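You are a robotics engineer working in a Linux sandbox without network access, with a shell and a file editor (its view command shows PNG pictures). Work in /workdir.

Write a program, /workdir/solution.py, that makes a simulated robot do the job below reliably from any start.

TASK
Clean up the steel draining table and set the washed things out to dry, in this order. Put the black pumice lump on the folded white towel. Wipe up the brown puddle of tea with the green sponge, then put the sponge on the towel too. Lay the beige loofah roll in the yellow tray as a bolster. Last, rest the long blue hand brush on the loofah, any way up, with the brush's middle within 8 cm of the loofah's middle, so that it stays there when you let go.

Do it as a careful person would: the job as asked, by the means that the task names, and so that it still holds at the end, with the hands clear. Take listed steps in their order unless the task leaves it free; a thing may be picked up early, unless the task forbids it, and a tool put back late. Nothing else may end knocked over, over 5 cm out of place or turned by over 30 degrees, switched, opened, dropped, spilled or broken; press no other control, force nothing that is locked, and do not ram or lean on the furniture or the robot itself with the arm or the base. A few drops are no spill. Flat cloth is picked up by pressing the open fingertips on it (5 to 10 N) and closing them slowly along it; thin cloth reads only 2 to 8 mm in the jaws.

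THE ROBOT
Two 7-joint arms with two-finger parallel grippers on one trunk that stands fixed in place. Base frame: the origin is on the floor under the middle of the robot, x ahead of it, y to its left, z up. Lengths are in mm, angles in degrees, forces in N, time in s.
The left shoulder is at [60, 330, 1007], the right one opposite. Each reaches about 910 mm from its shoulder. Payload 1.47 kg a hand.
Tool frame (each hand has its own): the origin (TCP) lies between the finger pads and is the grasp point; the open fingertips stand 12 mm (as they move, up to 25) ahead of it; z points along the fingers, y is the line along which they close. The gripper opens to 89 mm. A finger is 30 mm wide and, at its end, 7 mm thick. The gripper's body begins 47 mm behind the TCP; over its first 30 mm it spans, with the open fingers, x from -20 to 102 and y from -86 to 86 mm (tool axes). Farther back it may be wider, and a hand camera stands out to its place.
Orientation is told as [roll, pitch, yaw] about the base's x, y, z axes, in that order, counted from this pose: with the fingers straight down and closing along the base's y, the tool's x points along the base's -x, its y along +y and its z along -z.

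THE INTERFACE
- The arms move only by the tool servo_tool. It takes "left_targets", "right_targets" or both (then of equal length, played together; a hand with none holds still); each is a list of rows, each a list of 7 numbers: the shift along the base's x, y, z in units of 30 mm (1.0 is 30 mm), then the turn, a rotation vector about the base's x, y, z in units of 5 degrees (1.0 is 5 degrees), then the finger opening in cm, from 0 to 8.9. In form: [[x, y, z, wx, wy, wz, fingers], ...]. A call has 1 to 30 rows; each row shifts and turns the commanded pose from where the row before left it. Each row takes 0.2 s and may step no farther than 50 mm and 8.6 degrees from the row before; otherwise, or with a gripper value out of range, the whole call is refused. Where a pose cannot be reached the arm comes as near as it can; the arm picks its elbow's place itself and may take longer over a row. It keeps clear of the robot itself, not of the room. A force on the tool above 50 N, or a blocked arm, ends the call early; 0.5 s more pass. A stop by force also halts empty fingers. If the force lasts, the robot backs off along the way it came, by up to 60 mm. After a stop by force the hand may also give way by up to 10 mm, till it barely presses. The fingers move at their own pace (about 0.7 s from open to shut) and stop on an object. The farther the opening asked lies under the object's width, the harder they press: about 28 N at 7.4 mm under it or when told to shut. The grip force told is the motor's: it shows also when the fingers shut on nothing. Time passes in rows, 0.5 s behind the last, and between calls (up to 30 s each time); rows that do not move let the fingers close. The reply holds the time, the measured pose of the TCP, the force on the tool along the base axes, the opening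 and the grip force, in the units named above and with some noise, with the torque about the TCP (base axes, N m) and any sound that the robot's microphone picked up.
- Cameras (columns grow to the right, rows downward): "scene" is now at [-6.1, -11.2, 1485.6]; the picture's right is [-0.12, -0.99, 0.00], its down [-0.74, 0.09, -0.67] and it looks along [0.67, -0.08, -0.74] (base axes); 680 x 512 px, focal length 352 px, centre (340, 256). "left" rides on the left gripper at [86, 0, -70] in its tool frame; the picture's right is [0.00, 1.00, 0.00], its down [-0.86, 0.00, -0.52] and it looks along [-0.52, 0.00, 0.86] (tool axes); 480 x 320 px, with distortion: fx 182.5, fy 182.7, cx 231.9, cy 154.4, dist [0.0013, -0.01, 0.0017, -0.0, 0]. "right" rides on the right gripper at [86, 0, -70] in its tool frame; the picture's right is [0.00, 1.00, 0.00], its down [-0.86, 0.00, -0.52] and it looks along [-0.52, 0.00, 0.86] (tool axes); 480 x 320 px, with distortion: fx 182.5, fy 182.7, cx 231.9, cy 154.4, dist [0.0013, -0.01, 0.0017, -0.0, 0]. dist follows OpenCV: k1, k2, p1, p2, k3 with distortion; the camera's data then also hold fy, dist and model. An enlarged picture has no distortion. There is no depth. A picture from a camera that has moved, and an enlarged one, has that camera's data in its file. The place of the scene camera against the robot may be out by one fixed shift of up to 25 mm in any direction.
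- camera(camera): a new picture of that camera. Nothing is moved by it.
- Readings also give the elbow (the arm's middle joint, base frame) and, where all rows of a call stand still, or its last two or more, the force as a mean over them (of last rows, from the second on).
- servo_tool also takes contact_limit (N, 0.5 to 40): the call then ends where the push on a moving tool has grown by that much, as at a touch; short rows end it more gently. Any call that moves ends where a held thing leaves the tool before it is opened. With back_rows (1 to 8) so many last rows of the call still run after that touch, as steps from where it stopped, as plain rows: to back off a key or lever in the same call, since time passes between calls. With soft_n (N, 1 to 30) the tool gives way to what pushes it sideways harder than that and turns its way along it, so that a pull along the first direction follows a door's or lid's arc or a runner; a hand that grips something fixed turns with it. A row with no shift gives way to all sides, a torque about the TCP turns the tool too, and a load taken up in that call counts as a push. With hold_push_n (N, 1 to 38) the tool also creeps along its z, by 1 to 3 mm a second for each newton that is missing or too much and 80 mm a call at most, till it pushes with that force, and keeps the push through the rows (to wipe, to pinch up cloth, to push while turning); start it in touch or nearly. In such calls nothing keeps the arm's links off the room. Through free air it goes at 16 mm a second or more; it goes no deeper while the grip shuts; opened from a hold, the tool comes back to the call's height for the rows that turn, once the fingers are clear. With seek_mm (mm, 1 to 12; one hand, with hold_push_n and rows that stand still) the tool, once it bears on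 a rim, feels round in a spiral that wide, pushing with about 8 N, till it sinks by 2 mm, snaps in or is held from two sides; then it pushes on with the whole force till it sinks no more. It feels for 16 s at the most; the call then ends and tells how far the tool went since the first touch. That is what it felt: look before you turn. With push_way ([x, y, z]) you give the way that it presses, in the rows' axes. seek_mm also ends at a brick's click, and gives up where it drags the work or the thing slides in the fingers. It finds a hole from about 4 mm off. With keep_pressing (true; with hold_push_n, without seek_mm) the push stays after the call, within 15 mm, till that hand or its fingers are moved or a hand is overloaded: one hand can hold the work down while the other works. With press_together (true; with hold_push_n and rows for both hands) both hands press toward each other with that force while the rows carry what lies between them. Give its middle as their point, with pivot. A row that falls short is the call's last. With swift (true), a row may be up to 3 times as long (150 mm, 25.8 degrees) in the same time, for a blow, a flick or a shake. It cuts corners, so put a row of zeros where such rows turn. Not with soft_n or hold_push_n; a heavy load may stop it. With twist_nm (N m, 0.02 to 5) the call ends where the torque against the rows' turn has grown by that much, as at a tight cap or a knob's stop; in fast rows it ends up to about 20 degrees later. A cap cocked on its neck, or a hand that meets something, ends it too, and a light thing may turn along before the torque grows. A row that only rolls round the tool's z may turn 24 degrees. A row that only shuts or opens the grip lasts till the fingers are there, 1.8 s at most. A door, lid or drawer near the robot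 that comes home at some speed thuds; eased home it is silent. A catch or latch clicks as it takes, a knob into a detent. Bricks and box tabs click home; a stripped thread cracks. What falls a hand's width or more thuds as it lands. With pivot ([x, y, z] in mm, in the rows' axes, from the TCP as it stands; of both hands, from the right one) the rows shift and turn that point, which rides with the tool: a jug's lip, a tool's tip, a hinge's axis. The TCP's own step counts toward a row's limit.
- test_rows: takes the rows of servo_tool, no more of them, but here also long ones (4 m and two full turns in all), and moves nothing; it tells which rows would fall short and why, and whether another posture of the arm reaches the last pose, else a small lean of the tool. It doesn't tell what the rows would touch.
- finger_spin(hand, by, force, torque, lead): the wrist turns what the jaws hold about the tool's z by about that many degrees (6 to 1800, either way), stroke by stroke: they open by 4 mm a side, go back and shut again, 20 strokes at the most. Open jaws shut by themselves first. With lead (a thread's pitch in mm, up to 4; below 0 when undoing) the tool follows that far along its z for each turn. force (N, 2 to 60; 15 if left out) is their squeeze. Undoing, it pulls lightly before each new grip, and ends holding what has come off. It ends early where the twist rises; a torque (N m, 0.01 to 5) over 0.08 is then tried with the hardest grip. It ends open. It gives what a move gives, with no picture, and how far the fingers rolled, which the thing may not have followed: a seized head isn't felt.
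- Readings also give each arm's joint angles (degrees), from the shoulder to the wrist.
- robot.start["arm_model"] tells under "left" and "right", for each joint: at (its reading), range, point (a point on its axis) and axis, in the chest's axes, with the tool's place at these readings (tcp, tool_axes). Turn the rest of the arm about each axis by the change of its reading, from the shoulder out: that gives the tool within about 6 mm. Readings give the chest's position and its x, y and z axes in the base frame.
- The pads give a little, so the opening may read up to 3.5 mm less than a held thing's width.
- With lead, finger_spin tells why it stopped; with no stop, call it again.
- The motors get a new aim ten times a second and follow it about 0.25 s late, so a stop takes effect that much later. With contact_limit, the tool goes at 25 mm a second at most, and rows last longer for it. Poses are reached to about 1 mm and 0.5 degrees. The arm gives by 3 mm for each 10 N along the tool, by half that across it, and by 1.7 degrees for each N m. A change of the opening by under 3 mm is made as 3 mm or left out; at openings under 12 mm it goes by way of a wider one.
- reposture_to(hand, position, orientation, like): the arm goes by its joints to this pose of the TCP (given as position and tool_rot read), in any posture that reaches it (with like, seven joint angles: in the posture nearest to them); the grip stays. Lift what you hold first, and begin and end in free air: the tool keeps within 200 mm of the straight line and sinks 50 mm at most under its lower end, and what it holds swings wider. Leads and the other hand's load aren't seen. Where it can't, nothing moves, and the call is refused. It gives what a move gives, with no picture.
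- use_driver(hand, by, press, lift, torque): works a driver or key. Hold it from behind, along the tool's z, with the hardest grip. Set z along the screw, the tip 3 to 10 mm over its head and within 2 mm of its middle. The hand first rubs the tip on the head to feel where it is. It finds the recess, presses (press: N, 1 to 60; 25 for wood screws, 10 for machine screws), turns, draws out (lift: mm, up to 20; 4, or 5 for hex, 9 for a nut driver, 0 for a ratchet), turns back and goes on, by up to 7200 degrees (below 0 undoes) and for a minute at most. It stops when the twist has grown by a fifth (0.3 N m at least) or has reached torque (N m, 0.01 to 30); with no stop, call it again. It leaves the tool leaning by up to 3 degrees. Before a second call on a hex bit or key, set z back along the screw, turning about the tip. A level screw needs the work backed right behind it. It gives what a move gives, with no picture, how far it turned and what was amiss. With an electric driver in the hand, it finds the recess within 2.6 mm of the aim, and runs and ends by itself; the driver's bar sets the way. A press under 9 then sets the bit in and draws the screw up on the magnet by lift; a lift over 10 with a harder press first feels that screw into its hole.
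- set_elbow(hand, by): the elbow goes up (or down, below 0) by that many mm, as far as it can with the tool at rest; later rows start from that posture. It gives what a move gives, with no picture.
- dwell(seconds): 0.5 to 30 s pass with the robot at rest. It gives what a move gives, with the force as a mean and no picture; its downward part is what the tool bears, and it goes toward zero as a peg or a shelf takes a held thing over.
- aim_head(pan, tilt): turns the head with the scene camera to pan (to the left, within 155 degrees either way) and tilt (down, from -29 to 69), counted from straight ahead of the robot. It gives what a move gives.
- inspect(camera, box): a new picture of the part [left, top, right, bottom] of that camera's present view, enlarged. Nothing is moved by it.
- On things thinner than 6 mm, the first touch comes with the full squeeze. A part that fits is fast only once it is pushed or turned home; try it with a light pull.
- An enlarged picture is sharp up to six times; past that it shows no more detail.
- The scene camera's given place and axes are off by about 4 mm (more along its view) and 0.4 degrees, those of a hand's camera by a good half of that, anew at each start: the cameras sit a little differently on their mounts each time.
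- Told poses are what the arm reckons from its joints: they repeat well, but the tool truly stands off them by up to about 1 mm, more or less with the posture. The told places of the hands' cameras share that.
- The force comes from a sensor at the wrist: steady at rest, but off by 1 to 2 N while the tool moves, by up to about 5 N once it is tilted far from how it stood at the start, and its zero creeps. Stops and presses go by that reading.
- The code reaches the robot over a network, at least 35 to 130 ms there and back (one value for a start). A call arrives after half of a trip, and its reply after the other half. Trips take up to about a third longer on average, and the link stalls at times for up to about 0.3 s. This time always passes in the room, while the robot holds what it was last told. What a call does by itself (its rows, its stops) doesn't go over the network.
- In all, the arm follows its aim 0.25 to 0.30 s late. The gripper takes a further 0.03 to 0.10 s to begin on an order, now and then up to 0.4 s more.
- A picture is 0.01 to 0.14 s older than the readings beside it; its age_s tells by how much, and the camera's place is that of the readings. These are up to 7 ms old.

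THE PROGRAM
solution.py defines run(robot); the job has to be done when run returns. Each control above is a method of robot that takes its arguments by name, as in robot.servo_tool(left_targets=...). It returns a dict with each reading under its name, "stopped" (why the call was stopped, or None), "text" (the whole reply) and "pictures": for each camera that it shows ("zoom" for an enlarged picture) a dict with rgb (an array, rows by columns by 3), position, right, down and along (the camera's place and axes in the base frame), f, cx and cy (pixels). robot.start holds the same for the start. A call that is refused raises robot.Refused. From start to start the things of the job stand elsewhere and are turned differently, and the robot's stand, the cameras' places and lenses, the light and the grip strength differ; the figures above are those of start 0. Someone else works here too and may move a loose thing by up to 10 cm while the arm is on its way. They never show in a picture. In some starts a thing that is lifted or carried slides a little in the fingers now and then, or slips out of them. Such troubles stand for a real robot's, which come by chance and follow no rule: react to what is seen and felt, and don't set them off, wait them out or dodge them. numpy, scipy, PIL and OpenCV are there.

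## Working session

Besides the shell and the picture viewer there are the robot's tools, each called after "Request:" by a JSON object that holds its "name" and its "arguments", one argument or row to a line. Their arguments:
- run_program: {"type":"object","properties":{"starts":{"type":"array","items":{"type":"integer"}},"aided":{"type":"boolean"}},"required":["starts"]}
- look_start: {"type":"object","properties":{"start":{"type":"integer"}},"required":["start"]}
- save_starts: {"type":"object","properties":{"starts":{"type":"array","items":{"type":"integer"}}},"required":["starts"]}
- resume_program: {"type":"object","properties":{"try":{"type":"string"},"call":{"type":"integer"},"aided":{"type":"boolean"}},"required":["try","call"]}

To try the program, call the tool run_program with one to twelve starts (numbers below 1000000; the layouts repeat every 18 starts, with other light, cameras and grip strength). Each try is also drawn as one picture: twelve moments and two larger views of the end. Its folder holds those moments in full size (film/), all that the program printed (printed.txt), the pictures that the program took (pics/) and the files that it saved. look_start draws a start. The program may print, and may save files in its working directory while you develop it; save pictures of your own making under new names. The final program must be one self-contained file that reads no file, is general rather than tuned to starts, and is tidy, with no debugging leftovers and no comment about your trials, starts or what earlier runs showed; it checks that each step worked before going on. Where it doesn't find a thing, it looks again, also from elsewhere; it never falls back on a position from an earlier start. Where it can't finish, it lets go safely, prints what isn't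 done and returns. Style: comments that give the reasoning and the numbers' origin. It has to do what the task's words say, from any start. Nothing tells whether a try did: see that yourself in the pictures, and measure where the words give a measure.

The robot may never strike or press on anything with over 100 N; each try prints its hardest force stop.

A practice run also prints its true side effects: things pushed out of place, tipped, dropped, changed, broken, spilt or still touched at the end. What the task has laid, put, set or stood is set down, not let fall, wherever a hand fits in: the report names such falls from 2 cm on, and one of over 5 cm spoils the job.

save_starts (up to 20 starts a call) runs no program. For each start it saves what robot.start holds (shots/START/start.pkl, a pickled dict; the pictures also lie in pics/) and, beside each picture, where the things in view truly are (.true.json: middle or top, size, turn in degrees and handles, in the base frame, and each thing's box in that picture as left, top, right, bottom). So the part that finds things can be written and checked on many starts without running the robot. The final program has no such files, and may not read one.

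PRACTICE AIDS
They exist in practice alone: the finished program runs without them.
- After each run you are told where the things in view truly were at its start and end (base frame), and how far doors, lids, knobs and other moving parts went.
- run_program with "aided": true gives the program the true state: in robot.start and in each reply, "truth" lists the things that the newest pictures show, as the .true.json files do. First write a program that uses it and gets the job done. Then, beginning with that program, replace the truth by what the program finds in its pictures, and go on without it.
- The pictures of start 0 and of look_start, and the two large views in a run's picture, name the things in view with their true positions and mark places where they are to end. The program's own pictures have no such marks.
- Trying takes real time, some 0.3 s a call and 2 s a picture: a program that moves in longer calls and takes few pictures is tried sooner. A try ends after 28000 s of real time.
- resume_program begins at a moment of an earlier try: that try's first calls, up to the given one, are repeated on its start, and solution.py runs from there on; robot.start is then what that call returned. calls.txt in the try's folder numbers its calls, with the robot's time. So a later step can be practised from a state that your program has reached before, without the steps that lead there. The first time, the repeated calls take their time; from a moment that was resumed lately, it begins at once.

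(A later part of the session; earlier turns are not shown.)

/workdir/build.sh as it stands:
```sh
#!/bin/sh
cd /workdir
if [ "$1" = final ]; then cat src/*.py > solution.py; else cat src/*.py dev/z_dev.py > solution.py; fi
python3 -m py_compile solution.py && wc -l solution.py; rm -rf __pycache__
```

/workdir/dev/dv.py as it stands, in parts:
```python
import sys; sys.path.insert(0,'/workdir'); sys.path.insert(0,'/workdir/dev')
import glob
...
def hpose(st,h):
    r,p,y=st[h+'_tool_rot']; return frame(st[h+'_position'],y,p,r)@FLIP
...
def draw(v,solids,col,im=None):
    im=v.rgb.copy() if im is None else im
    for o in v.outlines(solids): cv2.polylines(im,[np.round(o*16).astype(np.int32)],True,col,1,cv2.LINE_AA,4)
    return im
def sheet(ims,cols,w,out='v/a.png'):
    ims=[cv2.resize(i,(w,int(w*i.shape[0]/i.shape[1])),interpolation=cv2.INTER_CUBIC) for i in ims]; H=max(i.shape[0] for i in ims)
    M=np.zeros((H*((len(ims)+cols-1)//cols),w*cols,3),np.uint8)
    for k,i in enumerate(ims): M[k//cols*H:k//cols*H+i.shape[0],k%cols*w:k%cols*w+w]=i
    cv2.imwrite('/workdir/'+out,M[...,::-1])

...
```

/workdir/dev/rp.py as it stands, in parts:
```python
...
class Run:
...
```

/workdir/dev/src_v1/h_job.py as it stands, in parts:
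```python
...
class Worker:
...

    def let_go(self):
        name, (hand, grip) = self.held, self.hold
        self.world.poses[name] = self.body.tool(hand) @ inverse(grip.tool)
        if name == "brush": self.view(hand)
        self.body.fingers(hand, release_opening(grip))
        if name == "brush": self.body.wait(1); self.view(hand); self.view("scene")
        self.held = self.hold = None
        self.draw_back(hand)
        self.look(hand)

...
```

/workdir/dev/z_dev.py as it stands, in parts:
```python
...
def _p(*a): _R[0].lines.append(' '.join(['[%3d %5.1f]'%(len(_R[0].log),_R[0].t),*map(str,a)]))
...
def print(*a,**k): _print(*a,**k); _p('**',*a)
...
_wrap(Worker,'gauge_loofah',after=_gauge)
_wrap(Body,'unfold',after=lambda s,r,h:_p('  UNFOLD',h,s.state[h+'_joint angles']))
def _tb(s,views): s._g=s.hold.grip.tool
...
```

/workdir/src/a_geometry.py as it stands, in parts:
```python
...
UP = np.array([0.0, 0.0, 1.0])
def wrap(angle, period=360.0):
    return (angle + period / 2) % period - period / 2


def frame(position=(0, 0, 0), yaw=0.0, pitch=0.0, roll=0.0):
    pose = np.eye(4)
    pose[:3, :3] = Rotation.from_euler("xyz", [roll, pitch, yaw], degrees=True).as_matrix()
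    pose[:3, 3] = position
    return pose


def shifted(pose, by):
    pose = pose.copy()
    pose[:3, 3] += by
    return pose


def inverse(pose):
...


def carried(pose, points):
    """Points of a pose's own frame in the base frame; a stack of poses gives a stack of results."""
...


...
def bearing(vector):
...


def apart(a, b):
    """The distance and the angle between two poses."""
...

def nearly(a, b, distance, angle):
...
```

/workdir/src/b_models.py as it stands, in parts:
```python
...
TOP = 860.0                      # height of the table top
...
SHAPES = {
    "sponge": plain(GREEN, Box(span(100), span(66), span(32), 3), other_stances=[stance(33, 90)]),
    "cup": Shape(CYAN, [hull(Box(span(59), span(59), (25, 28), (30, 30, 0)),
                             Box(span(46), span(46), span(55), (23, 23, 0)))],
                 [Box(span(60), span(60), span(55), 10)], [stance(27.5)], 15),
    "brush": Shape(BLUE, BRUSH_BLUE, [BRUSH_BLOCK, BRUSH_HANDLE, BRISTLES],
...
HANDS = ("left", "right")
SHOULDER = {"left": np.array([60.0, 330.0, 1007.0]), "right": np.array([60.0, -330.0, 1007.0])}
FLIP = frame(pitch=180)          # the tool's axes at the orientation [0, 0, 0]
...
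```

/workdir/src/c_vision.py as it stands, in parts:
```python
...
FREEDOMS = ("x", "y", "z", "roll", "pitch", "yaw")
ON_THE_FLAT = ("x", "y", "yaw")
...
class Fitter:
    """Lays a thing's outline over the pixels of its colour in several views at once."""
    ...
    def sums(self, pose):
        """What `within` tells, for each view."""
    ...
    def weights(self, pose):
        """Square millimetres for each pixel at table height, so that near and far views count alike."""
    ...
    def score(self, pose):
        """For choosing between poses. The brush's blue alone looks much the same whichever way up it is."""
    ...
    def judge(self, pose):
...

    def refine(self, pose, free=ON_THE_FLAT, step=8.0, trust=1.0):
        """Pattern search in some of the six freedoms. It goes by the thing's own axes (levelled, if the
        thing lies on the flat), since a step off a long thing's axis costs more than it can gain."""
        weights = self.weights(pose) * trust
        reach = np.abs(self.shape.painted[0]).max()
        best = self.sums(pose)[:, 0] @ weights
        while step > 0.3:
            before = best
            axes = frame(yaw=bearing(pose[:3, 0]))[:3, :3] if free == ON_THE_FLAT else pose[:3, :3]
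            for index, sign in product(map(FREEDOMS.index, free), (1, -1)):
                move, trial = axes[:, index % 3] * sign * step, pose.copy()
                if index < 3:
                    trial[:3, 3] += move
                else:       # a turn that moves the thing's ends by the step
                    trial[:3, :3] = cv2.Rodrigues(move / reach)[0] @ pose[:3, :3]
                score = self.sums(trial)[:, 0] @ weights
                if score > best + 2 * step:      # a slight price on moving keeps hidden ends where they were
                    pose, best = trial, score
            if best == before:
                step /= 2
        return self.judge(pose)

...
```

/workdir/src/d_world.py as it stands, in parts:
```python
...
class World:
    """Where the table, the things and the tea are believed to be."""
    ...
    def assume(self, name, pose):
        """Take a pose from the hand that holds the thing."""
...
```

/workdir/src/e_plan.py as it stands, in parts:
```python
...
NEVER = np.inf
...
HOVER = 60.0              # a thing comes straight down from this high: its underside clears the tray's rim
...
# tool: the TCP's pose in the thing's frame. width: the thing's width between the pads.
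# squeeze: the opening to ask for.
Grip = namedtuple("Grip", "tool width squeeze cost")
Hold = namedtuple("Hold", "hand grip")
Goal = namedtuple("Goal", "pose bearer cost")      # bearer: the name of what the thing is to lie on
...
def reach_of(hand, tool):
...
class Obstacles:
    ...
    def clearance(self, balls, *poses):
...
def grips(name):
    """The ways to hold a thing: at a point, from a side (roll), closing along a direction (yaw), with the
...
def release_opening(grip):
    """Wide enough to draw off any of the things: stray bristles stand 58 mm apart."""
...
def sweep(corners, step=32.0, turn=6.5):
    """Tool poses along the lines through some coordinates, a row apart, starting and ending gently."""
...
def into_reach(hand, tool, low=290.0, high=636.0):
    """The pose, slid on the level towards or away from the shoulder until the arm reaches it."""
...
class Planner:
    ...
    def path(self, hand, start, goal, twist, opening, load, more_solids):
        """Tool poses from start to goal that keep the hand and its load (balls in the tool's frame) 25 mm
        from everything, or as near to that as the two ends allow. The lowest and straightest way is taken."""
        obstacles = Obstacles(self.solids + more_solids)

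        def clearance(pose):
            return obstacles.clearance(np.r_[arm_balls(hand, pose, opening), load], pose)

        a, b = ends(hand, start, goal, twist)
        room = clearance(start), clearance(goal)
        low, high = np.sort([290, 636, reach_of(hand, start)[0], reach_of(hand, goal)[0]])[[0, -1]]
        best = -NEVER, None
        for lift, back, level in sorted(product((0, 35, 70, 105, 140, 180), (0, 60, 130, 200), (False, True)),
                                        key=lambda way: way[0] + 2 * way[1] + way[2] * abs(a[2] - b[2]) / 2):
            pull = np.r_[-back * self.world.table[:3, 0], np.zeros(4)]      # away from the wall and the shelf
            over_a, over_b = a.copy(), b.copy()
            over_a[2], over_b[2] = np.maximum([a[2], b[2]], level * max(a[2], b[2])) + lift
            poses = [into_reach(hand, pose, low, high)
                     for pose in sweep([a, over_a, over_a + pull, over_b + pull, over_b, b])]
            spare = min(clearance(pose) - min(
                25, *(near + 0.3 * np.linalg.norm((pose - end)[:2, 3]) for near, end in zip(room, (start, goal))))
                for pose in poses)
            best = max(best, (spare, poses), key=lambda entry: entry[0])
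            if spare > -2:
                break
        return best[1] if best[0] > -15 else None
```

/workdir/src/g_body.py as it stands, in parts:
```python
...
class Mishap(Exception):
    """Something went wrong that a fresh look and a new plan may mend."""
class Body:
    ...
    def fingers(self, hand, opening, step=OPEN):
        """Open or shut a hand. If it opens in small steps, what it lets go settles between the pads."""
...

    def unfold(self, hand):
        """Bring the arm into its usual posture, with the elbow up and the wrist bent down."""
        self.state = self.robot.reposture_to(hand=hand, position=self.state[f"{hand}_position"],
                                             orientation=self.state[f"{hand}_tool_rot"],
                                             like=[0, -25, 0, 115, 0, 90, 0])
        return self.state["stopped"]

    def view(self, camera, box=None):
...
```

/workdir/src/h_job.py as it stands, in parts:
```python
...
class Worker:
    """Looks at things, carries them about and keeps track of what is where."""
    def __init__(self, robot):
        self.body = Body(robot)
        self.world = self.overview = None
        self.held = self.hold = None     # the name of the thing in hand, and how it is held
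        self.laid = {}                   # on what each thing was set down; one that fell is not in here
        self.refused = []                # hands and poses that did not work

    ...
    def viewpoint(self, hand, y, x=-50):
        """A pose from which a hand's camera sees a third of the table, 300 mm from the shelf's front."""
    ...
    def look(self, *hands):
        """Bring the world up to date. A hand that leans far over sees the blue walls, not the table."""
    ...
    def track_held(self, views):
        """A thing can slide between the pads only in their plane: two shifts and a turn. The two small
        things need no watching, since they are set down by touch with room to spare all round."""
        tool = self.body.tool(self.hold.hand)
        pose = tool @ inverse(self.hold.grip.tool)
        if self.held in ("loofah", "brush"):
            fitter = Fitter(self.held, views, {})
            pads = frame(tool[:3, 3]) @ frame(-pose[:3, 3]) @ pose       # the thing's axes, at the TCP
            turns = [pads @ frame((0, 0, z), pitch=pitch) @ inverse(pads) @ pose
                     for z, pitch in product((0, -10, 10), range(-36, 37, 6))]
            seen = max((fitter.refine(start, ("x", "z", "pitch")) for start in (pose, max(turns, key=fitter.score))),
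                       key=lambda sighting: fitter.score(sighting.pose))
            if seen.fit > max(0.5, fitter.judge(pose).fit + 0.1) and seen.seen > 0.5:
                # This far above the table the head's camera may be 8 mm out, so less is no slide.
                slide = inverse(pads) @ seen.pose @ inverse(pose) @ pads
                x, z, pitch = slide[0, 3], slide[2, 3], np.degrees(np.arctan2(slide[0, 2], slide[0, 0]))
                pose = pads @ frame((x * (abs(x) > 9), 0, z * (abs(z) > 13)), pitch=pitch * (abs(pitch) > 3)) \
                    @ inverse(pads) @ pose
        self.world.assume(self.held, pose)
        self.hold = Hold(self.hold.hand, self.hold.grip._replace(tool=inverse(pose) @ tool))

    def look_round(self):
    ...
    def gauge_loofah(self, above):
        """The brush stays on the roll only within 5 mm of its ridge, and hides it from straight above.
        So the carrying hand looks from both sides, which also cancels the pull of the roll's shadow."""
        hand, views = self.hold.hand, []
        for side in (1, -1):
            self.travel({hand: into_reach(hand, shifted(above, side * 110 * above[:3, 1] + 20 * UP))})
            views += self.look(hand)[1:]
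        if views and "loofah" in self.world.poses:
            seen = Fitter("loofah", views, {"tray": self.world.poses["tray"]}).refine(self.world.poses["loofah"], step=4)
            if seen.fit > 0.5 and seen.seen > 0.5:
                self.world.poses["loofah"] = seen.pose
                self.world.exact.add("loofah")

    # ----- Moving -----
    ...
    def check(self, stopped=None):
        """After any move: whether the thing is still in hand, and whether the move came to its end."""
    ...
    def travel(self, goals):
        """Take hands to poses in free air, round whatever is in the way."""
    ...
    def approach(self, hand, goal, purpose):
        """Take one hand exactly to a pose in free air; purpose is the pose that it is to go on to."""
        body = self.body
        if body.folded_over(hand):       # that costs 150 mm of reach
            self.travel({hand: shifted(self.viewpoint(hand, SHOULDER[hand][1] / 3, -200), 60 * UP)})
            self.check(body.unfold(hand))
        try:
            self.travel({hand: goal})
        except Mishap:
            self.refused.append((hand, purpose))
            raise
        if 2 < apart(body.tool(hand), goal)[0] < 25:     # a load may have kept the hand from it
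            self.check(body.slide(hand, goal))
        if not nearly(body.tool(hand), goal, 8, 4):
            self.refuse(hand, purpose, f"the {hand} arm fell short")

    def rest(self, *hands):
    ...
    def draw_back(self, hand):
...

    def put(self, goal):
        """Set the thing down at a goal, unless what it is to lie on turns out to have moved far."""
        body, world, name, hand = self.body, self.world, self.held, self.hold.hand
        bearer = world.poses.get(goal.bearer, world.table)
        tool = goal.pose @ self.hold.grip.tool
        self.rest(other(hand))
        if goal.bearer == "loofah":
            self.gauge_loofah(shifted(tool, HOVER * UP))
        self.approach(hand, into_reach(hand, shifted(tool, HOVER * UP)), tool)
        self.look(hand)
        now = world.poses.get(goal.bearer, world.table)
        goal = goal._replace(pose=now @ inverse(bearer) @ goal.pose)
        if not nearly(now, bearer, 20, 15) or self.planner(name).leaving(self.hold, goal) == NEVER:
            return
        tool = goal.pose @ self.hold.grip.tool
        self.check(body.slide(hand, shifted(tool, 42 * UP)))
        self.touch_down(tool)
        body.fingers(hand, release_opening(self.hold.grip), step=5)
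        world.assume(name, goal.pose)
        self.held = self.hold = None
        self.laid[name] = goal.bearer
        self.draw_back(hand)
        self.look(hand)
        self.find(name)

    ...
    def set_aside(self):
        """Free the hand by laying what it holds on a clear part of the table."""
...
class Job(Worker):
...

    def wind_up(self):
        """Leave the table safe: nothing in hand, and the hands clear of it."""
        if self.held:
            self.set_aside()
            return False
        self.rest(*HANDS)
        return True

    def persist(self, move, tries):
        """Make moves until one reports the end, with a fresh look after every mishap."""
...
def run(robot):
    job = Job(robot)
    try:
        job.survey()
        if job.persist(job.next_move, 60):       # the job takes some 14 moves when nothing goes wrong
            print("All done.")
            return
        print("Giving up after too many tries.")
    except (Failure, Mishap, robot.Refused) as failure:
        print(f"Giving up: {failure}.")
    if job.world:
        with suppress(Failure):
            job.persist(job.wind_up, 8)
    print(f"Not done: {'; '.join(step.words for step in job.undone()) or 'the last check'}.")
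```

```bash
cd /workdir && python3 - <<'E'
import sys; sys.path.insert(0,'/workdir/dev'); from ed import sub
sub('src/c_vision.py',
('''    def refine(self, pose, free=ON_THE_FLAT, step=8.0, trust=1.0):
        """Pattern search in some of the six freedoms. It goes by the thing's own axes (levelled, if the
        thing lies on the flat), since a step off a long thing's axis costs more than it can gain."""
''','''    def refine(self, pose, free=ON_THE_FLAT, step=8.0, trust=1.0, price=2.0, roll=0.0):
        """Pattern search in some of the six freedoms. It goes by the thing's own axes (levelled if it lies
        on the flat, else rolled as given), since a step off a long thing's axis costs more than it can gain.
        A price for each millimetre keeps ends that are hidden or hard to see where they were."""
'''),
('''            axes = frame(yaw=bearing(pose[:3, 0]))[:3, :3] if free == ON_THE_FLAT else pose[:3, :3]
            for index, sign in product(map(FREEDOMS.index, free), (1, -1)):
                move, trial = axes[:, index % 3] * sign * step, pose.copy()
''','''            axes = frame(yaw=bearing(pose[:3, 0])) if free == ON_THE_FLAT else pose @ frame(roll=roll)
            for index, sign in product(map(FREEDOMS.index, free), (1, -1)):
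                move, trial = axes[:3, index % 3] * sign * step, pose.copy()
'''),
('''                if score > best + 2 * step:      # a slight price on moving keeps hidden ends where they were
''','''                if score > best + price * step:
'''))
sub('src/e_plan.py',
('''        from everything, or as near to that as the two ends allow. The lowest and straightest way is taken."""
''','''        from everything and the wrist bent by 40 degrees, or as near to that as the two ends allow. The
        lowest and straightest way is taken."""
'''),
('''        low, high = np.sort([290, 636, reach_of(hand, start)[0], reach_of(hand, goal)[0]])[[0, -1]]
        best = -NEVER, None
        for lift, back, level in sorted(product((0, 35, 70, 105, 140, 180), (0, 60, 130, 200), (False, True)),
                                        key=lambda way: way[0] + 2 * way[1] + way[2] * abs(a[2] - b[2]) / 2):
            pull = np.r_[-back * self.world.table[:3, 0], np.zeros(4)]      # away from the wall and the shelf
            over_a, over_b = a.copy(), b.copy()
            over_a[2], over_b[2] = np.maximum([a[2], b[2]], level * max(a[2], b[2])) + lift
            poses = [into_reach(hand, pose, low, high)
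                     for pose in sweep([a, over_a, over_a + pull, over_b + pull, over_b, b])]
            spare = min(clearance(pose) - min(
                25, *(near + 0.3 * np.linalg.norm((pose - end)[:2, 3]) for near, end in zip(room, (start, goal))))
                for pose in poses)
            best = max(best, (spare, poses), key=lambda entry: entry[0])
            if spare > -2:
                break
''','''        stretches, _, bends = np.transpose([reach_of(hand, start), reach_of(hand, goal)])

        def spare(pose):
            wanted = min(near + 0.3 * np.linalg.norm((pose - end)[:2, 3]) for near, end in zip(room, (start, goal)))
            return min(clearance(pose) - min(wanted, 25), reach_of(hand, pose)[2] - min(*bends - 5, 40))

        best = -NEVER, None
        for lift, back, level, upright in sorted(
                product((0, 35, 70, 105, 140, 180), (0, 60, 130, 200), (0, 1), (0, 0.6)),
                key=lambda way: np.dot(way, (1, 2, abs(a[2] - b[2]) / 2, 150))):
            over = np.array([a, b])
            over[:, 2] = np.maximum(over[:, 2], level * over[:, 2].max()) + lift
            between = over.copy()
            between[:, :3] -= back * self.world.table[:3, 0]      # away from the wall and the shelf
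            between[:, 3:6] *= 1 - upright
            poses = [into_reach(hand, pose, min(*stretches, 290), max(*stretches, 636))
                     for pose in sweep([a, over[0], *between, over[1], b])]
            best = max(best, (min(map(spare, poses)), poses), key=lambda entry: entry[0])
            if best[0] > -2:
                break
'''))
sub('src/g_body.py',
('''    def unfold(self, hand):
        """Bring the arm into its usual posture, with the elbow up and the wrist bent down."""
        self.state = self.robot.reposture_to(hand=hand, position=self.state[f"{hand}_position"],
                                             orientation=self.state[f"{hand}_tool_rot"],
                                             like=[0, -25, 0, 115, 0, 90, 0])
        return self.state["stopped"]
''','''    def unfold(self, hand, goal):
        """Go to a pose in the usual posture, with the elbow up and the wrist bent down, if there is a way."""
        orientation = Rotation.from_matrix((goal @ FLIP)[:3, :3]).as_euler("xyz", degrees=True)
        with suppress(self.robot.Refused):
            self.state = self.robot.reposture_to(hand=hand, position=goal[:3, 3].tolist(),
                                                 orientation=orientation.tolist(), like=[0, -25, 0, 115, 0, 90, 0])
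        return self.state["stopped"]
'''))
sub('src/h_job.py',
('''        self.laid = {}                   # on what each thing was set down; one that fell is not in here
''','''        self.laid = {}                   # where and on what each thing was set down, unless it fell
'''),
('''        tool = self.body.tool(self.hold.hand)
        pose = tool @ inverse(self.hold.grip.tool)
        if self.held in ("loofah", "brush"):
            fitter = Fitter(self.held, views, {})
            pads = frame(tool[:3, 3]) @ frame(-pose[:3, 3]) @ pose       # the thing's axes, at the TCP
            turns = [pads @ frame((0, 0, z), pitch=pitch) @ inverse(pads) @ pose
                     for z, pitch in product((0, -10, 10), range(-36, 37, 6))]
            seen = max((fitter.refine(start, ("x", "z", "pitch")) for start in (pose, max(turns, key=fitter.score))),
                       key=lambda sighting: fitter.score(sighting.pose))
            if seen.fit > max(0.5, fitter.judge(pose).fit + 0.1) and seen.seen > 0.5:
                # This far above the table the head's camera may be 8 mm out, so less is no slide.
                slide = inverse(pads) @ seen.pose @ inverse(pose) @ pads
                x, z, pitch = slide[0, 3], slide[2, 3], np.degrees(np.arctan2(slide[0, 2], slide[0, 0]))
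                pose = pads @ frame((x * (abs(x) > 9), 0, z * (abs(z) > 13)), pitch=pitch * (abs(pitch) > 3)) \\
                    @ inverse(pads) @ pose
''','''        tool, grip = self.body.tool(self.hold.hand), self.hold.grip
        pose = tool @ inverse(grip.tool)
        if self.held in ("loofah", "brush"):
            # At the TCP: x runs along the thing, y from pad to pad and z out of the hand.
            across = np.cross(grip.tool[:3, 2], (1, 0, 0)) * (1 if abs(grip.tool[0, 2]) < 1 else 0)
            roll = bearing(across[1:])
            pads = pose @ frame(grip.tool[:3, 3], roll=roll)

            def slid(x, z, pitch):
                return pads @ frame((x, 0, z), pitch=pitch) @ inverse(pads) @ pose

            fitter = Fitter(self.held, views, {})
            turned = max((slid(0, z, pitch) for z, pitch in product((0, 10), range(-36, 37, 6))), key=fitter.score)
            seen = max((fitter.refine(start, ("x", "z", "pitch"), price=12, roll=roll) for start in (pose, turned)),
                       key=lambda sighting: fitter.score(sighting.pose))
            if seen.fit > max(0.5, fitter.judge(pose).fit + 0.1) and seen.seen > 0.5:
                # This far above the table the head's camera may be 8 mm out, so less is no slide. Nor does
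                # anything slide up into the hand.
                slide = inverse(pads) @ seen.pose @ inverse(pose) @ pads
                x, z, pitch = slide[0, 3], slide[2, 3], bearing(slide[0, ::2])
                pose = slid(x * (abs(x) > 9), z * (z > 13), pitch * (abs(pitch) > 3))
'''.replace(" * (1 if abs(grip.tool[0, 2]) < 1 else 0)","")),
('''        self.hold = Hold(self.hold.hand, self.hold.grip._replace(tool=inverse(pose) @ tool))
''','''        self.hold = Hold(self.hold.hand, grip._replace(tool=inverse(pose) @ tool))
'''),
('''        So the carrying hand looks from both sides, which also cancels the pull of the roll's shadow."""
''','''        So the carrying hand looks from both sides, which also cancels the pull of the roll's shadow. That
        is good to 3 mm; the hand that laid the roll knew its place to 1.5 mm, if it has not moved since."""
'''),
('''        if views and "loofah" in self.world.poses:
            seen = Fitter("loofah", views, {"tray": self.world.poses["tray"]}).refine(self.world.poses["loofah"], step=4)
            if seen.fit > 0.5 and seen.seen > 0.5:
                self.world.poses["loofah"] = seen.pose
                self.world.exact.add("loofah")
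''','''        if not {"loofah", "tray"} <= set(world.poses):
            raise Mishap("the loofah in the tray was lost from sight")
        seen = Fitter("loofah", views, {"tray": world.poses["tray"]}).refine(world.poses["loofah"], step=4)
        pose = seen.pose if seen.fit > 0.5 and seen.seen > 0.5 else world.poses["loofah"]
        laid = self.laid["loofah"].pose
        aside = np.cross(UP, pose[:3, 0])
        gap = (laid - pose)[:3, 3] @ aside
        if abs(gap) < 6 and abs(wrap(bearing(laid[:3, 0]) - bearing(pose[:3, 0]), 180)) < 4:
            pose = shifted(pose, 0.7 * gap * aside)
        world.poses["loofah"] = pose
        world.exact.add("loofah")
        return pose
'''),
('''        hand, views = self.hold.hand, []
''','''        world, hand, views = self.world, self.hold.hand, []
'''),
('''            views += self.look(hand)[1:]
''','''            views += self.look(hand)[-1:]
'''),
('''            self.travel({hand: shifted(self.viewpoint(hand, SHOULDER[hand][1] / 3, -200), 60 * UP)})
            self.check(body.unfold(hand))
''','''            clear = shifted(self.viewpoint(hand, SHOULDER[hand][1] / 3, -200), 60 * UP)
            self.travel({hand: clear})
            self.check(body.unfold(hand, clear))
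'''),
('''        if goal.bearer == "loofah":
            self.gauge_loofah(shifted(tool, HOVER * UP))
        self.approach(hand, into_reach(hand, shifted(tool, HOVER * UP)), tool)
        self.look(hand)
        now = world.poses.get(goal.bearer, world.table)
        goal = goal._replace(pose=now @ inverse(bearer) @ goal.pose)
''','''        gauged = self.gauge_loofah(shifted(tool, HOVER * UP)) if goal.bearer == "loofah" else None
        self.approach(hand, into_reach(hand, shifted(tool, HOVER * UP)), tool)
        self.look(hand)
        now = world.poses.get(goal.bearer, world.table)
        if gauged is not None:
            if not nearly(now, gauged, 9, 6):
                return
            now = gauged
        goal = goal._replace(pose=now @ inverse(bearer) @ goal.pose)
'''),
('''        body.fingers(hand, release_opening(self.hold.grip), step=5)
        world.assume(name, goal.pose)
        self.held = self.hold = None
        self.laid[name] = goal.bearer
        self.draw_back(hand)
        self.look(hand)
''','''        self.laid[name] = goal._replace(pose=shifted(goal.pose, (body.tool(hand) - tool)[:3, 3] * (1, 1, 0)))
        world.assume(name, self.laid[name].pose)
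        self.let_go()
        self.look(hand)
'''),
('''    def put(self, goal):
''','''    def let_go(self):
        hand, grip = self.hold
        self.body.fingers(hand, release_opening(grip), step=5)
        self.held = self.hold = None
        self.draw_back(hand)

    def put(self, goal):
'''),
('''        return self.laid.get(name) == bearer and name in self.world.poses \\
''','''        return name in self.laid and self.laid[name].bearer == bearer and name in self.world.poses \\
'''),
('''    def wind_up(self):
        """Leave the table safe: nothing in hand, and the hands clear of it."""
        if self.held:
            self.set_aside()
            return False
        self.rest(*HANDS)
        return True
''','''    def free_hand(self):
        if self.held:
            self.set_aside()
        return not self.held

    def wind_up(self):
        """Leave the table safe: nothing in hand, and the hands clear of it. Where no clear place can be
        reached, the thing is lowered on to whatever is under it; it is never dropped."""
        setbacks = Failure, Mishap, self.body.robot.Refused
        with suppress(*setbacks):
            self.persist(self.free_hand, 6)
        with suppress(*setbacks):
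            if self.held:
                tool = self.body.tool(self.hold.hand)
                if self.body.slide(self.hold.hand, shifted(tool, (TOP - tool[2, 3]) * UP), step=5, contact_limit=3):
                    self.let_go()
            if not self.held:
                self.rest(*HANDS)
'''),
('''        with suppress(Failure):
            job.persist(job.wind_up, 8)
''','''        job.wind_up()
'''))
sub('dev/z_dev.py',("lambda s,r,h:_p('  UNFOLD'","lambda s,r,h,g:_p('  UNFOLD'"))
E
./build.sh; cat dev/t14.py; python3 - <<'E'
exec(open('/workdir/dev/dv.py').read())
for n in ('brush','loofah'):
  for g in grips(n)[::17]:
    across = np.cross(g.tool[:3, 2], (1, 0, 0)); roll=bearing(across[1:]); P=frame(g.tool[:3,3],roll=roll)
    print(n,round(roll),(P[:3,1]@g.tool[:3,1]).round(2),(P[:3,2]@g.tool[:3,2]).round(2))
print(bearing(frame(pitch=10)[0,::2]), frame(pitch=10)[0])
E
```

```text
1850 solution.py
# replay all recorded looks with the present World.update, carrying the belief along; print errors
exec(open('/workdir/dev/rp.py').read())
import time
def replay(n,lo=0,hi=9999,show=True):
    r=Run(n); w=None; prev=None
    for L in r.looks:
        if 'after' not in L or not lo<=L['call']<=hi: continue
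        _,V=r.look(L['call']+1)
        if w is None: w=World(L['table']); w.poses=dict(L['poses'])
        for nm in list(w.poses):
            if nm not in L['poses']: w.lose(nm)
        if prev and prev['held'] and prev['held']!=L['held'] and prev['held'] in L['poses']: w.poses[prev['held']]=L['poses'][prev['held']]
        if L['held']:
            w.poses[L['held']]=L['after'][L['held']]
            for v in V: v.hide(covering(L['held'],w.poses[L['held']]))
        t=time.time(); w.update(V,L['held']); out=[]
        for nm in SHAPES:
            if nm not in w.poses: out.append(nm[:3]+'--'); continue
            P=w.poses[nm]; tag=nm[:3]+('#' if nm==L['held'] else '' if nm in w.fresh else '?')+('!' if nm in w.exact else '')
            if nm in L['truth']:
                T=L['truth'][nm]; d=P[:3,3]-T[0]; dy=wrap(bearing(P[:3,0])-T[1],SHAPES[nm].period) if nm!='cup' else 0
                if np.abs(d).max()>5 or abs(dy)>(4 if nm!='pumice' else 14): tag+='(%.0f,%.0f,%.0f|%.0f)'%(*d,dy)
            out.append(tag)
        print(L['call']+1,len(V),' '.join(out),'%.1fs'%(time.time()-t)); prev=L
if __name__=='__main__':
    a=sys.argv[1:]; replay(a[0],*map(int,a[1:]))
brush 180 -1.0 0.97
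brush 0 1.0 0.98
brush 0 -1.0 1.0
brush -90 1.0 0.85
brush -180 -1.0 0.74
brush -90 -1.0 0.98
brush 90 1.0 1.0
brush 0 -1.0 0.97
brush -90 1.0 0.93
brush -180 -1.0 0.98
brush -90 -1.0 0.97
brush 90 -1.0 0.74
loofah 180 -1.0 0.97
loofah 180 1.0 0.74
loofah 165 -1.0 0.74
loofah -165 -1.0 0.97
loofah 150 -1.0 0.97
loofah 150 1.0 1.0
loofah -150 1.0 1.0
loofah 180 -1.0 1.0
loofah 165 -1.0 0.97
loofah 165 1.0 0.97
loofah -165 1.0 0.97
loofah 150 -1.0 0.97
loofah 150 1.0 0.74
loofah -150 1.0 0.74
loofah -180 -1.0 0.85
loofah 165 -1.0 0.93
loofah 165 1.0 0.93
loofah -165 1.0 0.98
loofah 150 -1.0 0.98
loofah -150 -1.0 0.98
loofah -150 1.0 0.98
9.999999999999998 [0.98480775 0.         0.17364818 0.        ]
```

```bash
cd /workdir && python3 - <<'E'
import sys; sys.path.insert(0,'/workdir/dev'); from ed import sub
sub('src/e_plan.py',
('''# squeeze: the opening to ask for.
Grip = namedtuple("Grip", "tool width squeeze cost")
''','''# squeeze: the opening to ask for. slid: how far the thing has since been seen to slide out of the hand.
Grip = namedtuple("Grip", "tool width squeeze cost slid", defaults=[0])
'''))
sub('src/h_job.py',
('''                # anything slide up into the hand.
''','''                # anything slide further into the hand than it was gripped.
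'''),
('''                pose = slid(x * (abs(x) > 9), z * (z > 13), pitch * (abs(pitch) > 3))
''','''                z = max(z * (abs(z) > 13), -grip.slid)
                pose, grip = slid(x * (abs(x) > 9), z, pitch * (abs(pitch) > 3)), grip._replace(slid=grip.slid + z)
'''))
E
./build.sh; cat > dev/t21.py <<'E'
# replay track_held on recorded looks, from the grip as it was before each look
exec(open('/workdir/dev/rp.py').read())
exec(open('/workdir/src/g_body.py').read()); exec(open('/workdir/src/h_job.py').read())
for n in sys.argv[1:]:
    r=Run(n); base=None
    for L in r.looks:
        if L['held'] not in('brush','loofah') or 'after' not in L: base=None; continue
        _,V=r.look(L['call']+1)
        class B: tool=staticmethod(lambda h:hpose(L['state'],h))
        w=Worker.__new__(Worker); w.body=B; w.world=World(L['table']); w.held=L['held']
        if base is None or base.hand!=L['hold'][0]: base=Hold(L['hold'][0],Grip(*L['hold'][1]))
        w.hold=base; w.track_held(V); P=w.world.poses[w.held]; T=L['truth'].get(w.held)
        print(n,L['call']+1,len(V),w.held,'slid %.1f %.1f'%apart(base.grip.tool,w.hold.grip.tool),T and (P[:3,3]-T[0]).round(0)); base=w.hold
E
python3 dev/t21.py 040_start2 040_start14 039_start2 039_start14
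```

```text
1851 solution.py
040_start2 71 2 loofah slid 0.0 0.0 [ 1. -1.  0.]
040_start2 98 1 brush slid 0.0 0.0 [-4.  1.  2.]
040_start2 110 2 brush slid 0.0 0.0 [-4. -0.  5.]
040_start2 113 2 brush slid 9.6 0.0 [-14.  -0.   6.]
040_start2 116 2 brush slid 0.0 0.0 [-14.  -0.   5.]
040_start14 72 2 loofah slid 0.0 0.0 [ 1. -4.  1.]
040_start14 100 1 brush slid 16.3 0.0 [ 9.  2. -1.]
040_start14 112 2 brush slid 12.5 5.7 [-0. -2.  3.]
040_start14 115 2 brush slid 0.0 0.0 [ 0. -1.  1.]
040_start14 118 2 brush slid 0.0 0.0 [ 1. -2.  2.]
039_start2 71 2 loofah slid 0.0 0.0 [-0. -1.  0.]
039_start2 98 1 brush slid 0.0 0.0 [-5.  2.  2.]
039_start2 111 2 brush slid 0.0 0.0 [-4.  0.  4.]
039_start2 114 2 brush slid 0.0 0.0 [-4. -0.  4.]
039_start2 117 2 brush slid 0.0 0.0 [-4. -1.  4.]
039_start2 119 2 brush slid 0.0 0.0 [-4. -1.  4.]
039_start2 121 2 brush slid 0.0 0.0 [-4. -1.  4.]
039_start2 123 2 brush slid 0.0 0.0 [-4. -1.  4.]
039_start2 125 2 brush slid 0.0 0.0 [-4. -1.  4.]
039_start2 127 2 brush slid 0.0 0.0 [-4. -1.  4.]
039_start2 129 2 brush slid 0.0 0.0 [-4. -1.  4.]
039_start2 131 2 brush slid 0.0 0.0 [-4. -1.  4.]
039_start2 133 2 brush slid 0.0 0.0 [-4. -1.  4.]
039_start2 135 2 brush slid 0.0 0.0 [-4. -1.  4.]
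039_start2 137 2 brush slid 0.0 0.0 [-4. -1.  4.]
039_start2 139 2 brush slid 0.0 0.0 [-4. -1.  4.]
039_start2 141 2 brush slid 0.0 0.0 [-4. -1.  4.]
039_start2 143 2 brush slid 0.0 0.0 [-4. -1.  4.]
039_start2 145 2 brush slid 0.0 0.0 [-4. -1.  4.]
039_start2 147 2 brush slid 0.0 0.0 [-4. -1.  4.]
039_start2 149 2 brush slid 0.0 0.0 [-4. -1.  4.]
039_start2 151 2 brush slid 0.0 0.0 [-4. -1.  4.]
039_start2 153 2 brush slid 0.0 0.0 [-4. -1.  4.]
039_start2 155 2 brush slid 0.0 0.0 [-4. -1.  4.]
039_start2 157 2 brush slid 0.0 0.0 [-4. -1.  4.]
039_start2 159 2 brush slid 0.0 0.0 [-4. -1.  4.]
039_start2 161 2 brush slid 0.0 0.0 [-4. -1.  4.]
039_start2 163 2 brush slid 0.0 0.0 [-4. -1.  4.]
039_start2 165 2 brush slid 0.0 0.0 [-4. -1.  4.]
039_start2 167 2 brush slid 0.0 0.0 [-4. -1.  4.]
039_start2 169 2 brush slid 0.0 0.0 [-4. -1.  4.]
039_start2 171 2 brush slid 0.0 0.0 [-4. -1.  4.]
039_start2 173 2 brush slid 0.0 0.0 [-4. -1.  4.]
039_start2 175 2 brush slid 0.0 0.0 [-4. -1.  4.]
039_start2 177 2 brush slid 0.0 0.0 [-4. -1.  4.]
039_start2 179 2 brush slid 0.0 0.0 [-4. -1.  4.]
039_start2 181 2 brush slid 0.0 0.0 [-4. -1.  4.]
039_start2 183 2 brush slid 0.0 0.0 [-4. -1.  4.]
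039_start2 185 2 brush slid 0.0 0.0 [-4. -1.  4.]
039_start2 187 2 brush slid 0.0 0.0 [-4. -1.  4.]
039_start2 189 2 brush slid 0.0 0.0 [-4. -1.  4.]
039_start2 191 2 brush slid 0.0 0.0 [-4. -1.  4.]
039_start2 193 2 brush slid 0.0 0.0 [-4. -1.  4.]
039_start2 195 2 brush slid 0.0 0.0 [-4. -1.  4.]
039_start2 197 2 brush slid 0.0 0.0 [-4. -1.  4.]
039_start2 199 2 brush slid 0.0 0.0 [-4. -1.  4.]
039_start2 201 2 brush slid 0.0 0.0 [-4. -1.  4.]
039_start2 203 2 brush slid 0.0 0.0 [-4. -1.  4.]
039_start2 205 2 brush slid 0.0 0.0 [-4. -1.  4.]
039_start2 207 2 brush slid 0.0 0.0 [-4. -1.  4.]
039_start2 209 2 brush slid 0.0 0.0 [-4. -1.  4.]
039_start2 211 2 brush slid 0.0 0.0 [-4. -1.  4.]
039_start2 213 2 brush slid 0.0 0.0 [-4. -1.  4.]
039_start2 215 2 brush slid 0.0 0.0 [-4. -1.  4.]
039_start2 223 1 brush slid 19.9 0.0 [15.  3.  1.]
039_start2 236 2 brush slid 0.0 0.0 [-1. -9.  2.]
039_start14 72 2 loofah slid 0.0 0.0 [ 0. -3.  2.]
039_start14 103 1 brush slid 0.0 0.0 [14.  2. -0.]
039_start14 116 2 brush slid 12.5 0.0 [-0. -1. -2.]
039_start14 119 2 brush slid 0.0 0.0 [-0. -2. -1.]
039_start14 122 2 brush slid 0.0 0.0 [ 0. -2. -1.]
039_start14 124 2 brush slid 0.0 0.0 [ 0. -2. -1.]
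039_start14 126 2 brush slid 0.0 0.0 [ 0. -2. -1.]
039_start14 128 2 brush slid 0.0 0.0 [ 0. -2. -1.]
039_start14 130 2 brush slid 0.0 0.0 [ 0. -2. -1.]
039_start14 132 2 brush slid 0.0 0.0 [ 0. -2. -1.]
039_start14 134 2 brush slid 0.0 0.0 [ 0. -2. -1.]
039_start14 136 2 brush slid 0.0 0.0 [ 0. -2. -1.]
039_start14 138 2 brush slid 0.0 0.0 [ 0. -2. -1.]
039_start14 140 2 brush slid 0.0 0.0 [ 0. -2. -1.]
039_start14 142 2 brush slid 0.0 0.0 [ 0. -2. -1.]
039_start14 144 2 brush slid 0.0 0.0 [ 0. -2. -1.]
039_start14 146 2 brush slid 0.0 0.0 [ 0. -2. -1.]
039_start14 148 2 brush slid 0.0 0.0 [ 0. -2. -1.]
039_start14 150 2 brush slid 0.0 0.0 [ 0. -2. -1.]
039_start14 152 2 brush slid 0.0 0.0 [ 0. -2. -1.]
039_start14 154 2 brush slid 0.0 0.0 [ 0. -2. -1.]
039_start14 156 2 brush slid 0.0 0.0 [ 0. -2. -1.]
039_start14 158 2 brush slid 0.0 0.0 [ 0. -2. -1.]
039_start14 160 2 brush slid 0.0 0.0 [ 0. -2. -1.]
039_start14 162 2 brush slid 0.0 0.0 [ 0. -2. -1.]
039_start14 164 2 brush slid 0.0 0.0 [ 0. -2. -1.]
039_start14 166 2 brush slid 0.0 0.0 [ 0. -2. -1.]
039_start14 168 2 brush slid 0.0 0.0 [ 0. -2. -1.]
039_start14 170 2 brush slid 0.0 0.0 [ 0. -2. -1.]
039_start14 172 2 brush slid 0.0 0.0 [ 0. -2. -1.]
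039_start14 174 2 brush slid 0.0 0.0 [ 0. -2. -1.]
039_start14 176 2 brush slid 0.0 0.0 [ 0. -2. -1.]
039_start14 178 2 brush slid 0.0 0.0 [ 0. -2. -1.]
039_start14 180 2 brush slid 0.0 0.0 [ 0. -2. -1.]
039_start14 182 2 brush slid 0.0 0.0 [ 0. -2. -1.]
039_start14 184 2 brush slid 0.0 0.0 [ 0. -2. -1.]
039_start14 186 2 brush slid 0.0 0.0 [ 0. -2. -1.]
039_start14 188 2 brush slid 0.0 0.0 [ 0. -2. -1.]
039_start14 190 2 brush slid 0.0 0.0 [ 0. -2. -1.]
039_start14 192 2 brush slid 0.0 0.0 [ 0. -2. -1.]
039_start14 194 2 brush slid 0.0 0.0 [ 0. -2. -1.]
039_start14 196 2 brush slid 0.0 0.0 [ 0. -2. -1.]
039_start14 198 2 brush slid 0.0 0.0 [ 0. -2. -1.]
039_start14 200 2 brush slid 0.0 0.0 [ 0. -2. -1.]
039_start14 202 2 brush slid 0.0 0.0 [ 0. -2. -1.]
039_start14 204 2 brush slid 0.0 0.0 [ 0. -2. -1.]
039_start14 206 2 brush slid 0.0 0.0 [ 0. -2. -1.]
039_start14 208 2 brush slid 0.0 0.0 [ 0. -2. -1.]
039_start14 210 2 brush slid 0.0 0.0 [ 0. -2. -1.]
039_start14 212 2 brush slid 0.0 0.0 [ 0. -2. -1.]
039_start14 214 2 brush slid 0.0 0.0 [ 0. -2. -1.]
039_start14 216 2 brush slid 0.0 0.0 [ 0. -2. -1.]
039_start14 218 2 brush slid 0.0 0.0 [ 0. -2. -1.]
039_start14 227 1 brush slid 9.4 0.0 [11.  2.  0.]
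039_start14 240 2 brush slid 0.0 0.0 [-0. 17. -1.]
```

```bash
cd /workdir && cat > dev/t22.py <<'E'
exec(open('/workdir/dev/rp.py').read())
ims=[]
for n,c in [a.split(':') for a in sys.argv[1:]]:
    r=Run(n); L,V=r.look(int(c)); hand=L['hold'][0]; P=hpose(L['state'],hand)@inverse(L['hold'][1][0]); T=L['truth'][L['held']]
    P=shifted(P,np.array(T[0])-P[:3,3])
    F=Fitter(L['held'],V,{})
    for v in V:
        im=v.rgb.copy(); im[~v.clear]//=2; ims.append(draw(v,[carried(P,p) for p in SHAPES[L['held']].painted],(255,0,0),im))
    print(n,c,F.weights(P).round(2))
    for dx in range(-20,21,5): print('  ',dx,(F.sums(P@frame((dx,0,0)))[:,0]*F.weights(P)).round())
sheet(ims,2,640)
E
python3 dev/t22.py 040_start2:113 040_start14:112
```

```text
040_start2 113 [3.85 0.86]
   -20 [594. 225.]
   -15 [639. 213.]
   -10 [769. 199.]
   -5 [890. 185.]
   0 [1049.  168.]
   5 [1203.   33.]
   10 [1333. -173.]
   15 [1296. -332.]
   20 [1184. -513.]
040_start14 112 [3.53 1.06]
   -20 [2239.  414.]
   -15 [2453.  513.]
   -10 [2602.  554.]
   -5 [2726.  660.]
   0 [2864.  772.]
   5 [2916.  841.]
   10 [2793.  857.]
   15 [2491.  869.]
   20 [2228.  878.]
```

View /workdir/v/a.png

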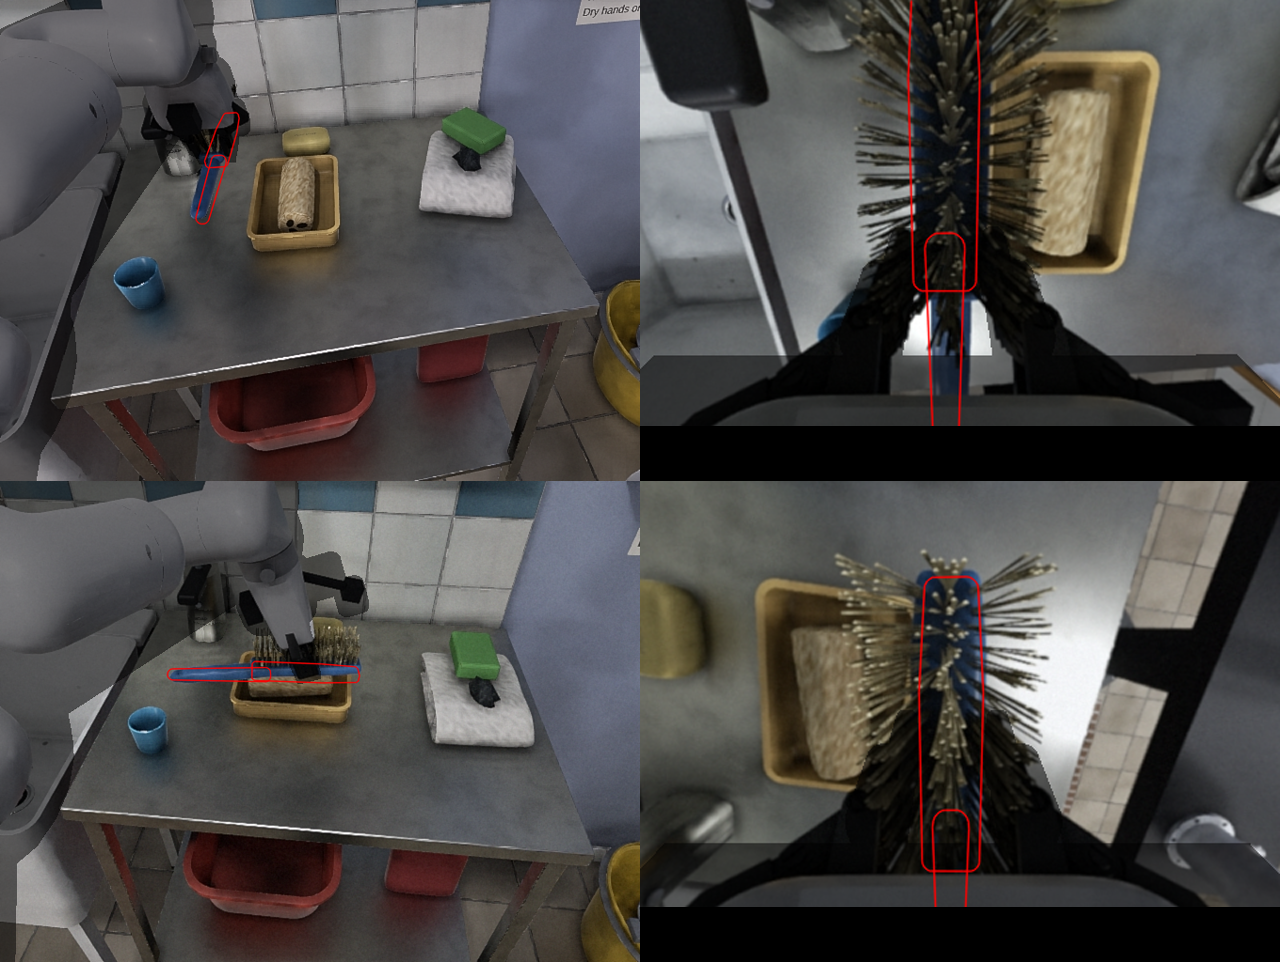

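```bash
cd /workdir && python3 - <<'E'
import sys; sys.path.insert(0,'/workdir/dev'); from ed import sub
sub('src/h_job.py',
('''            seen = max((fitter.refine(start, ("x", "z", "pitch"), price=12, roll=roll) for start in (pose, turned)),
                       key=lambda sighting: fitter.score(sighting.pose))
            if seen.fit > max(0.5, fitter.judge(pose).fit + 0.1) and seen.seen > 0.5:
''','''            still = fitter.refine(pose, ("y",), step=2, roll=roll)       # y takes up some of the camera's error
            seen = max((fitter.refine(start, ("x", "y", "z", "pitch"), price=12, roll=roll)
                        for start in (still.pose, turned)), key=lambda sighting: fitter.score(sighting.pose))
            if seen.fit > max(0.5, still.fit + 0.1) and seen.seen > 0.5:
'''))
E
python3 dev/t21.py 040_start2 040_start14 039_start2 039_start14 040_start10 038_start5 037_start16 | grep -v 'slid 0.0 0.0'; ./build.sh
```

```text
040_start2 113 2 brush slid 10.9 0.0 [ 6. -2.  4.]
040_start14 100 1 brush slid 17.3 0.0 [10.  2. -1.]
040_start14 112 2 brush slid 13.4 5.7 [-0. -1.  3.]
039_start2 114 2 brush slid 10.9 0.0 [ 6. -1.  3.]
039_start14 119 2 brush slid 15.9 0.0 [-1.  2. -1.]
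039_start14 227 1 brush slid 30.9 0.0 [29.  7.  0.]
040_start10 110 1 brush slid 0.0 3.2 [ 6. -7.  0.]
1852 solution.pyTraceback (most recent call last):
  File "/workdir/dev/t21.py", line 5, in <module>
    r=Run(n); base=None
  File "<string>", line 8, in __init__
FileNotFoundError: [Errno 2] No such file or directory: '/workdir/runs/038_start5/pics'
```

```bash
cd /workdir && python3 dev/t22.py 039_start14:227 040_start14:100 039_start2:223 040_start10:110 | tr '\n' ' ' | cut -c1-900
```

```text
039_start14 227 [3.91]    -20 [2874.]    -15 [3075.]    -10 [3266.]    -5 [3482.]    0 [3607.]    5 [3706.]    10 [3700.]    15 [3593.]    20 [3350.] 040_start14 100 [4.05]    -20 [1337.]    -15 [1521.]    -10 [1711.]    -5 [1874.]    0 [2065.]    5 [2238.]    10 [2281.]    15 [2168.]    20 [1969.] 039_start2 223 [3.91]    -20 [3389.]    -15 [3766.]    -10 [4109.]    -5 [4427.]    0 [4850.]    5 [5058.]    10 [5360.]    15 [5521.]    20 [5437.] 040_start10 110 [3.04]    -20 [2639.]    -15 [2835.]    -10 [3068.]    -5 [3199.]    0 [3193.]    5 [3002.]    10 [2770.]    15 [2527.]    20 [2294.] 
```

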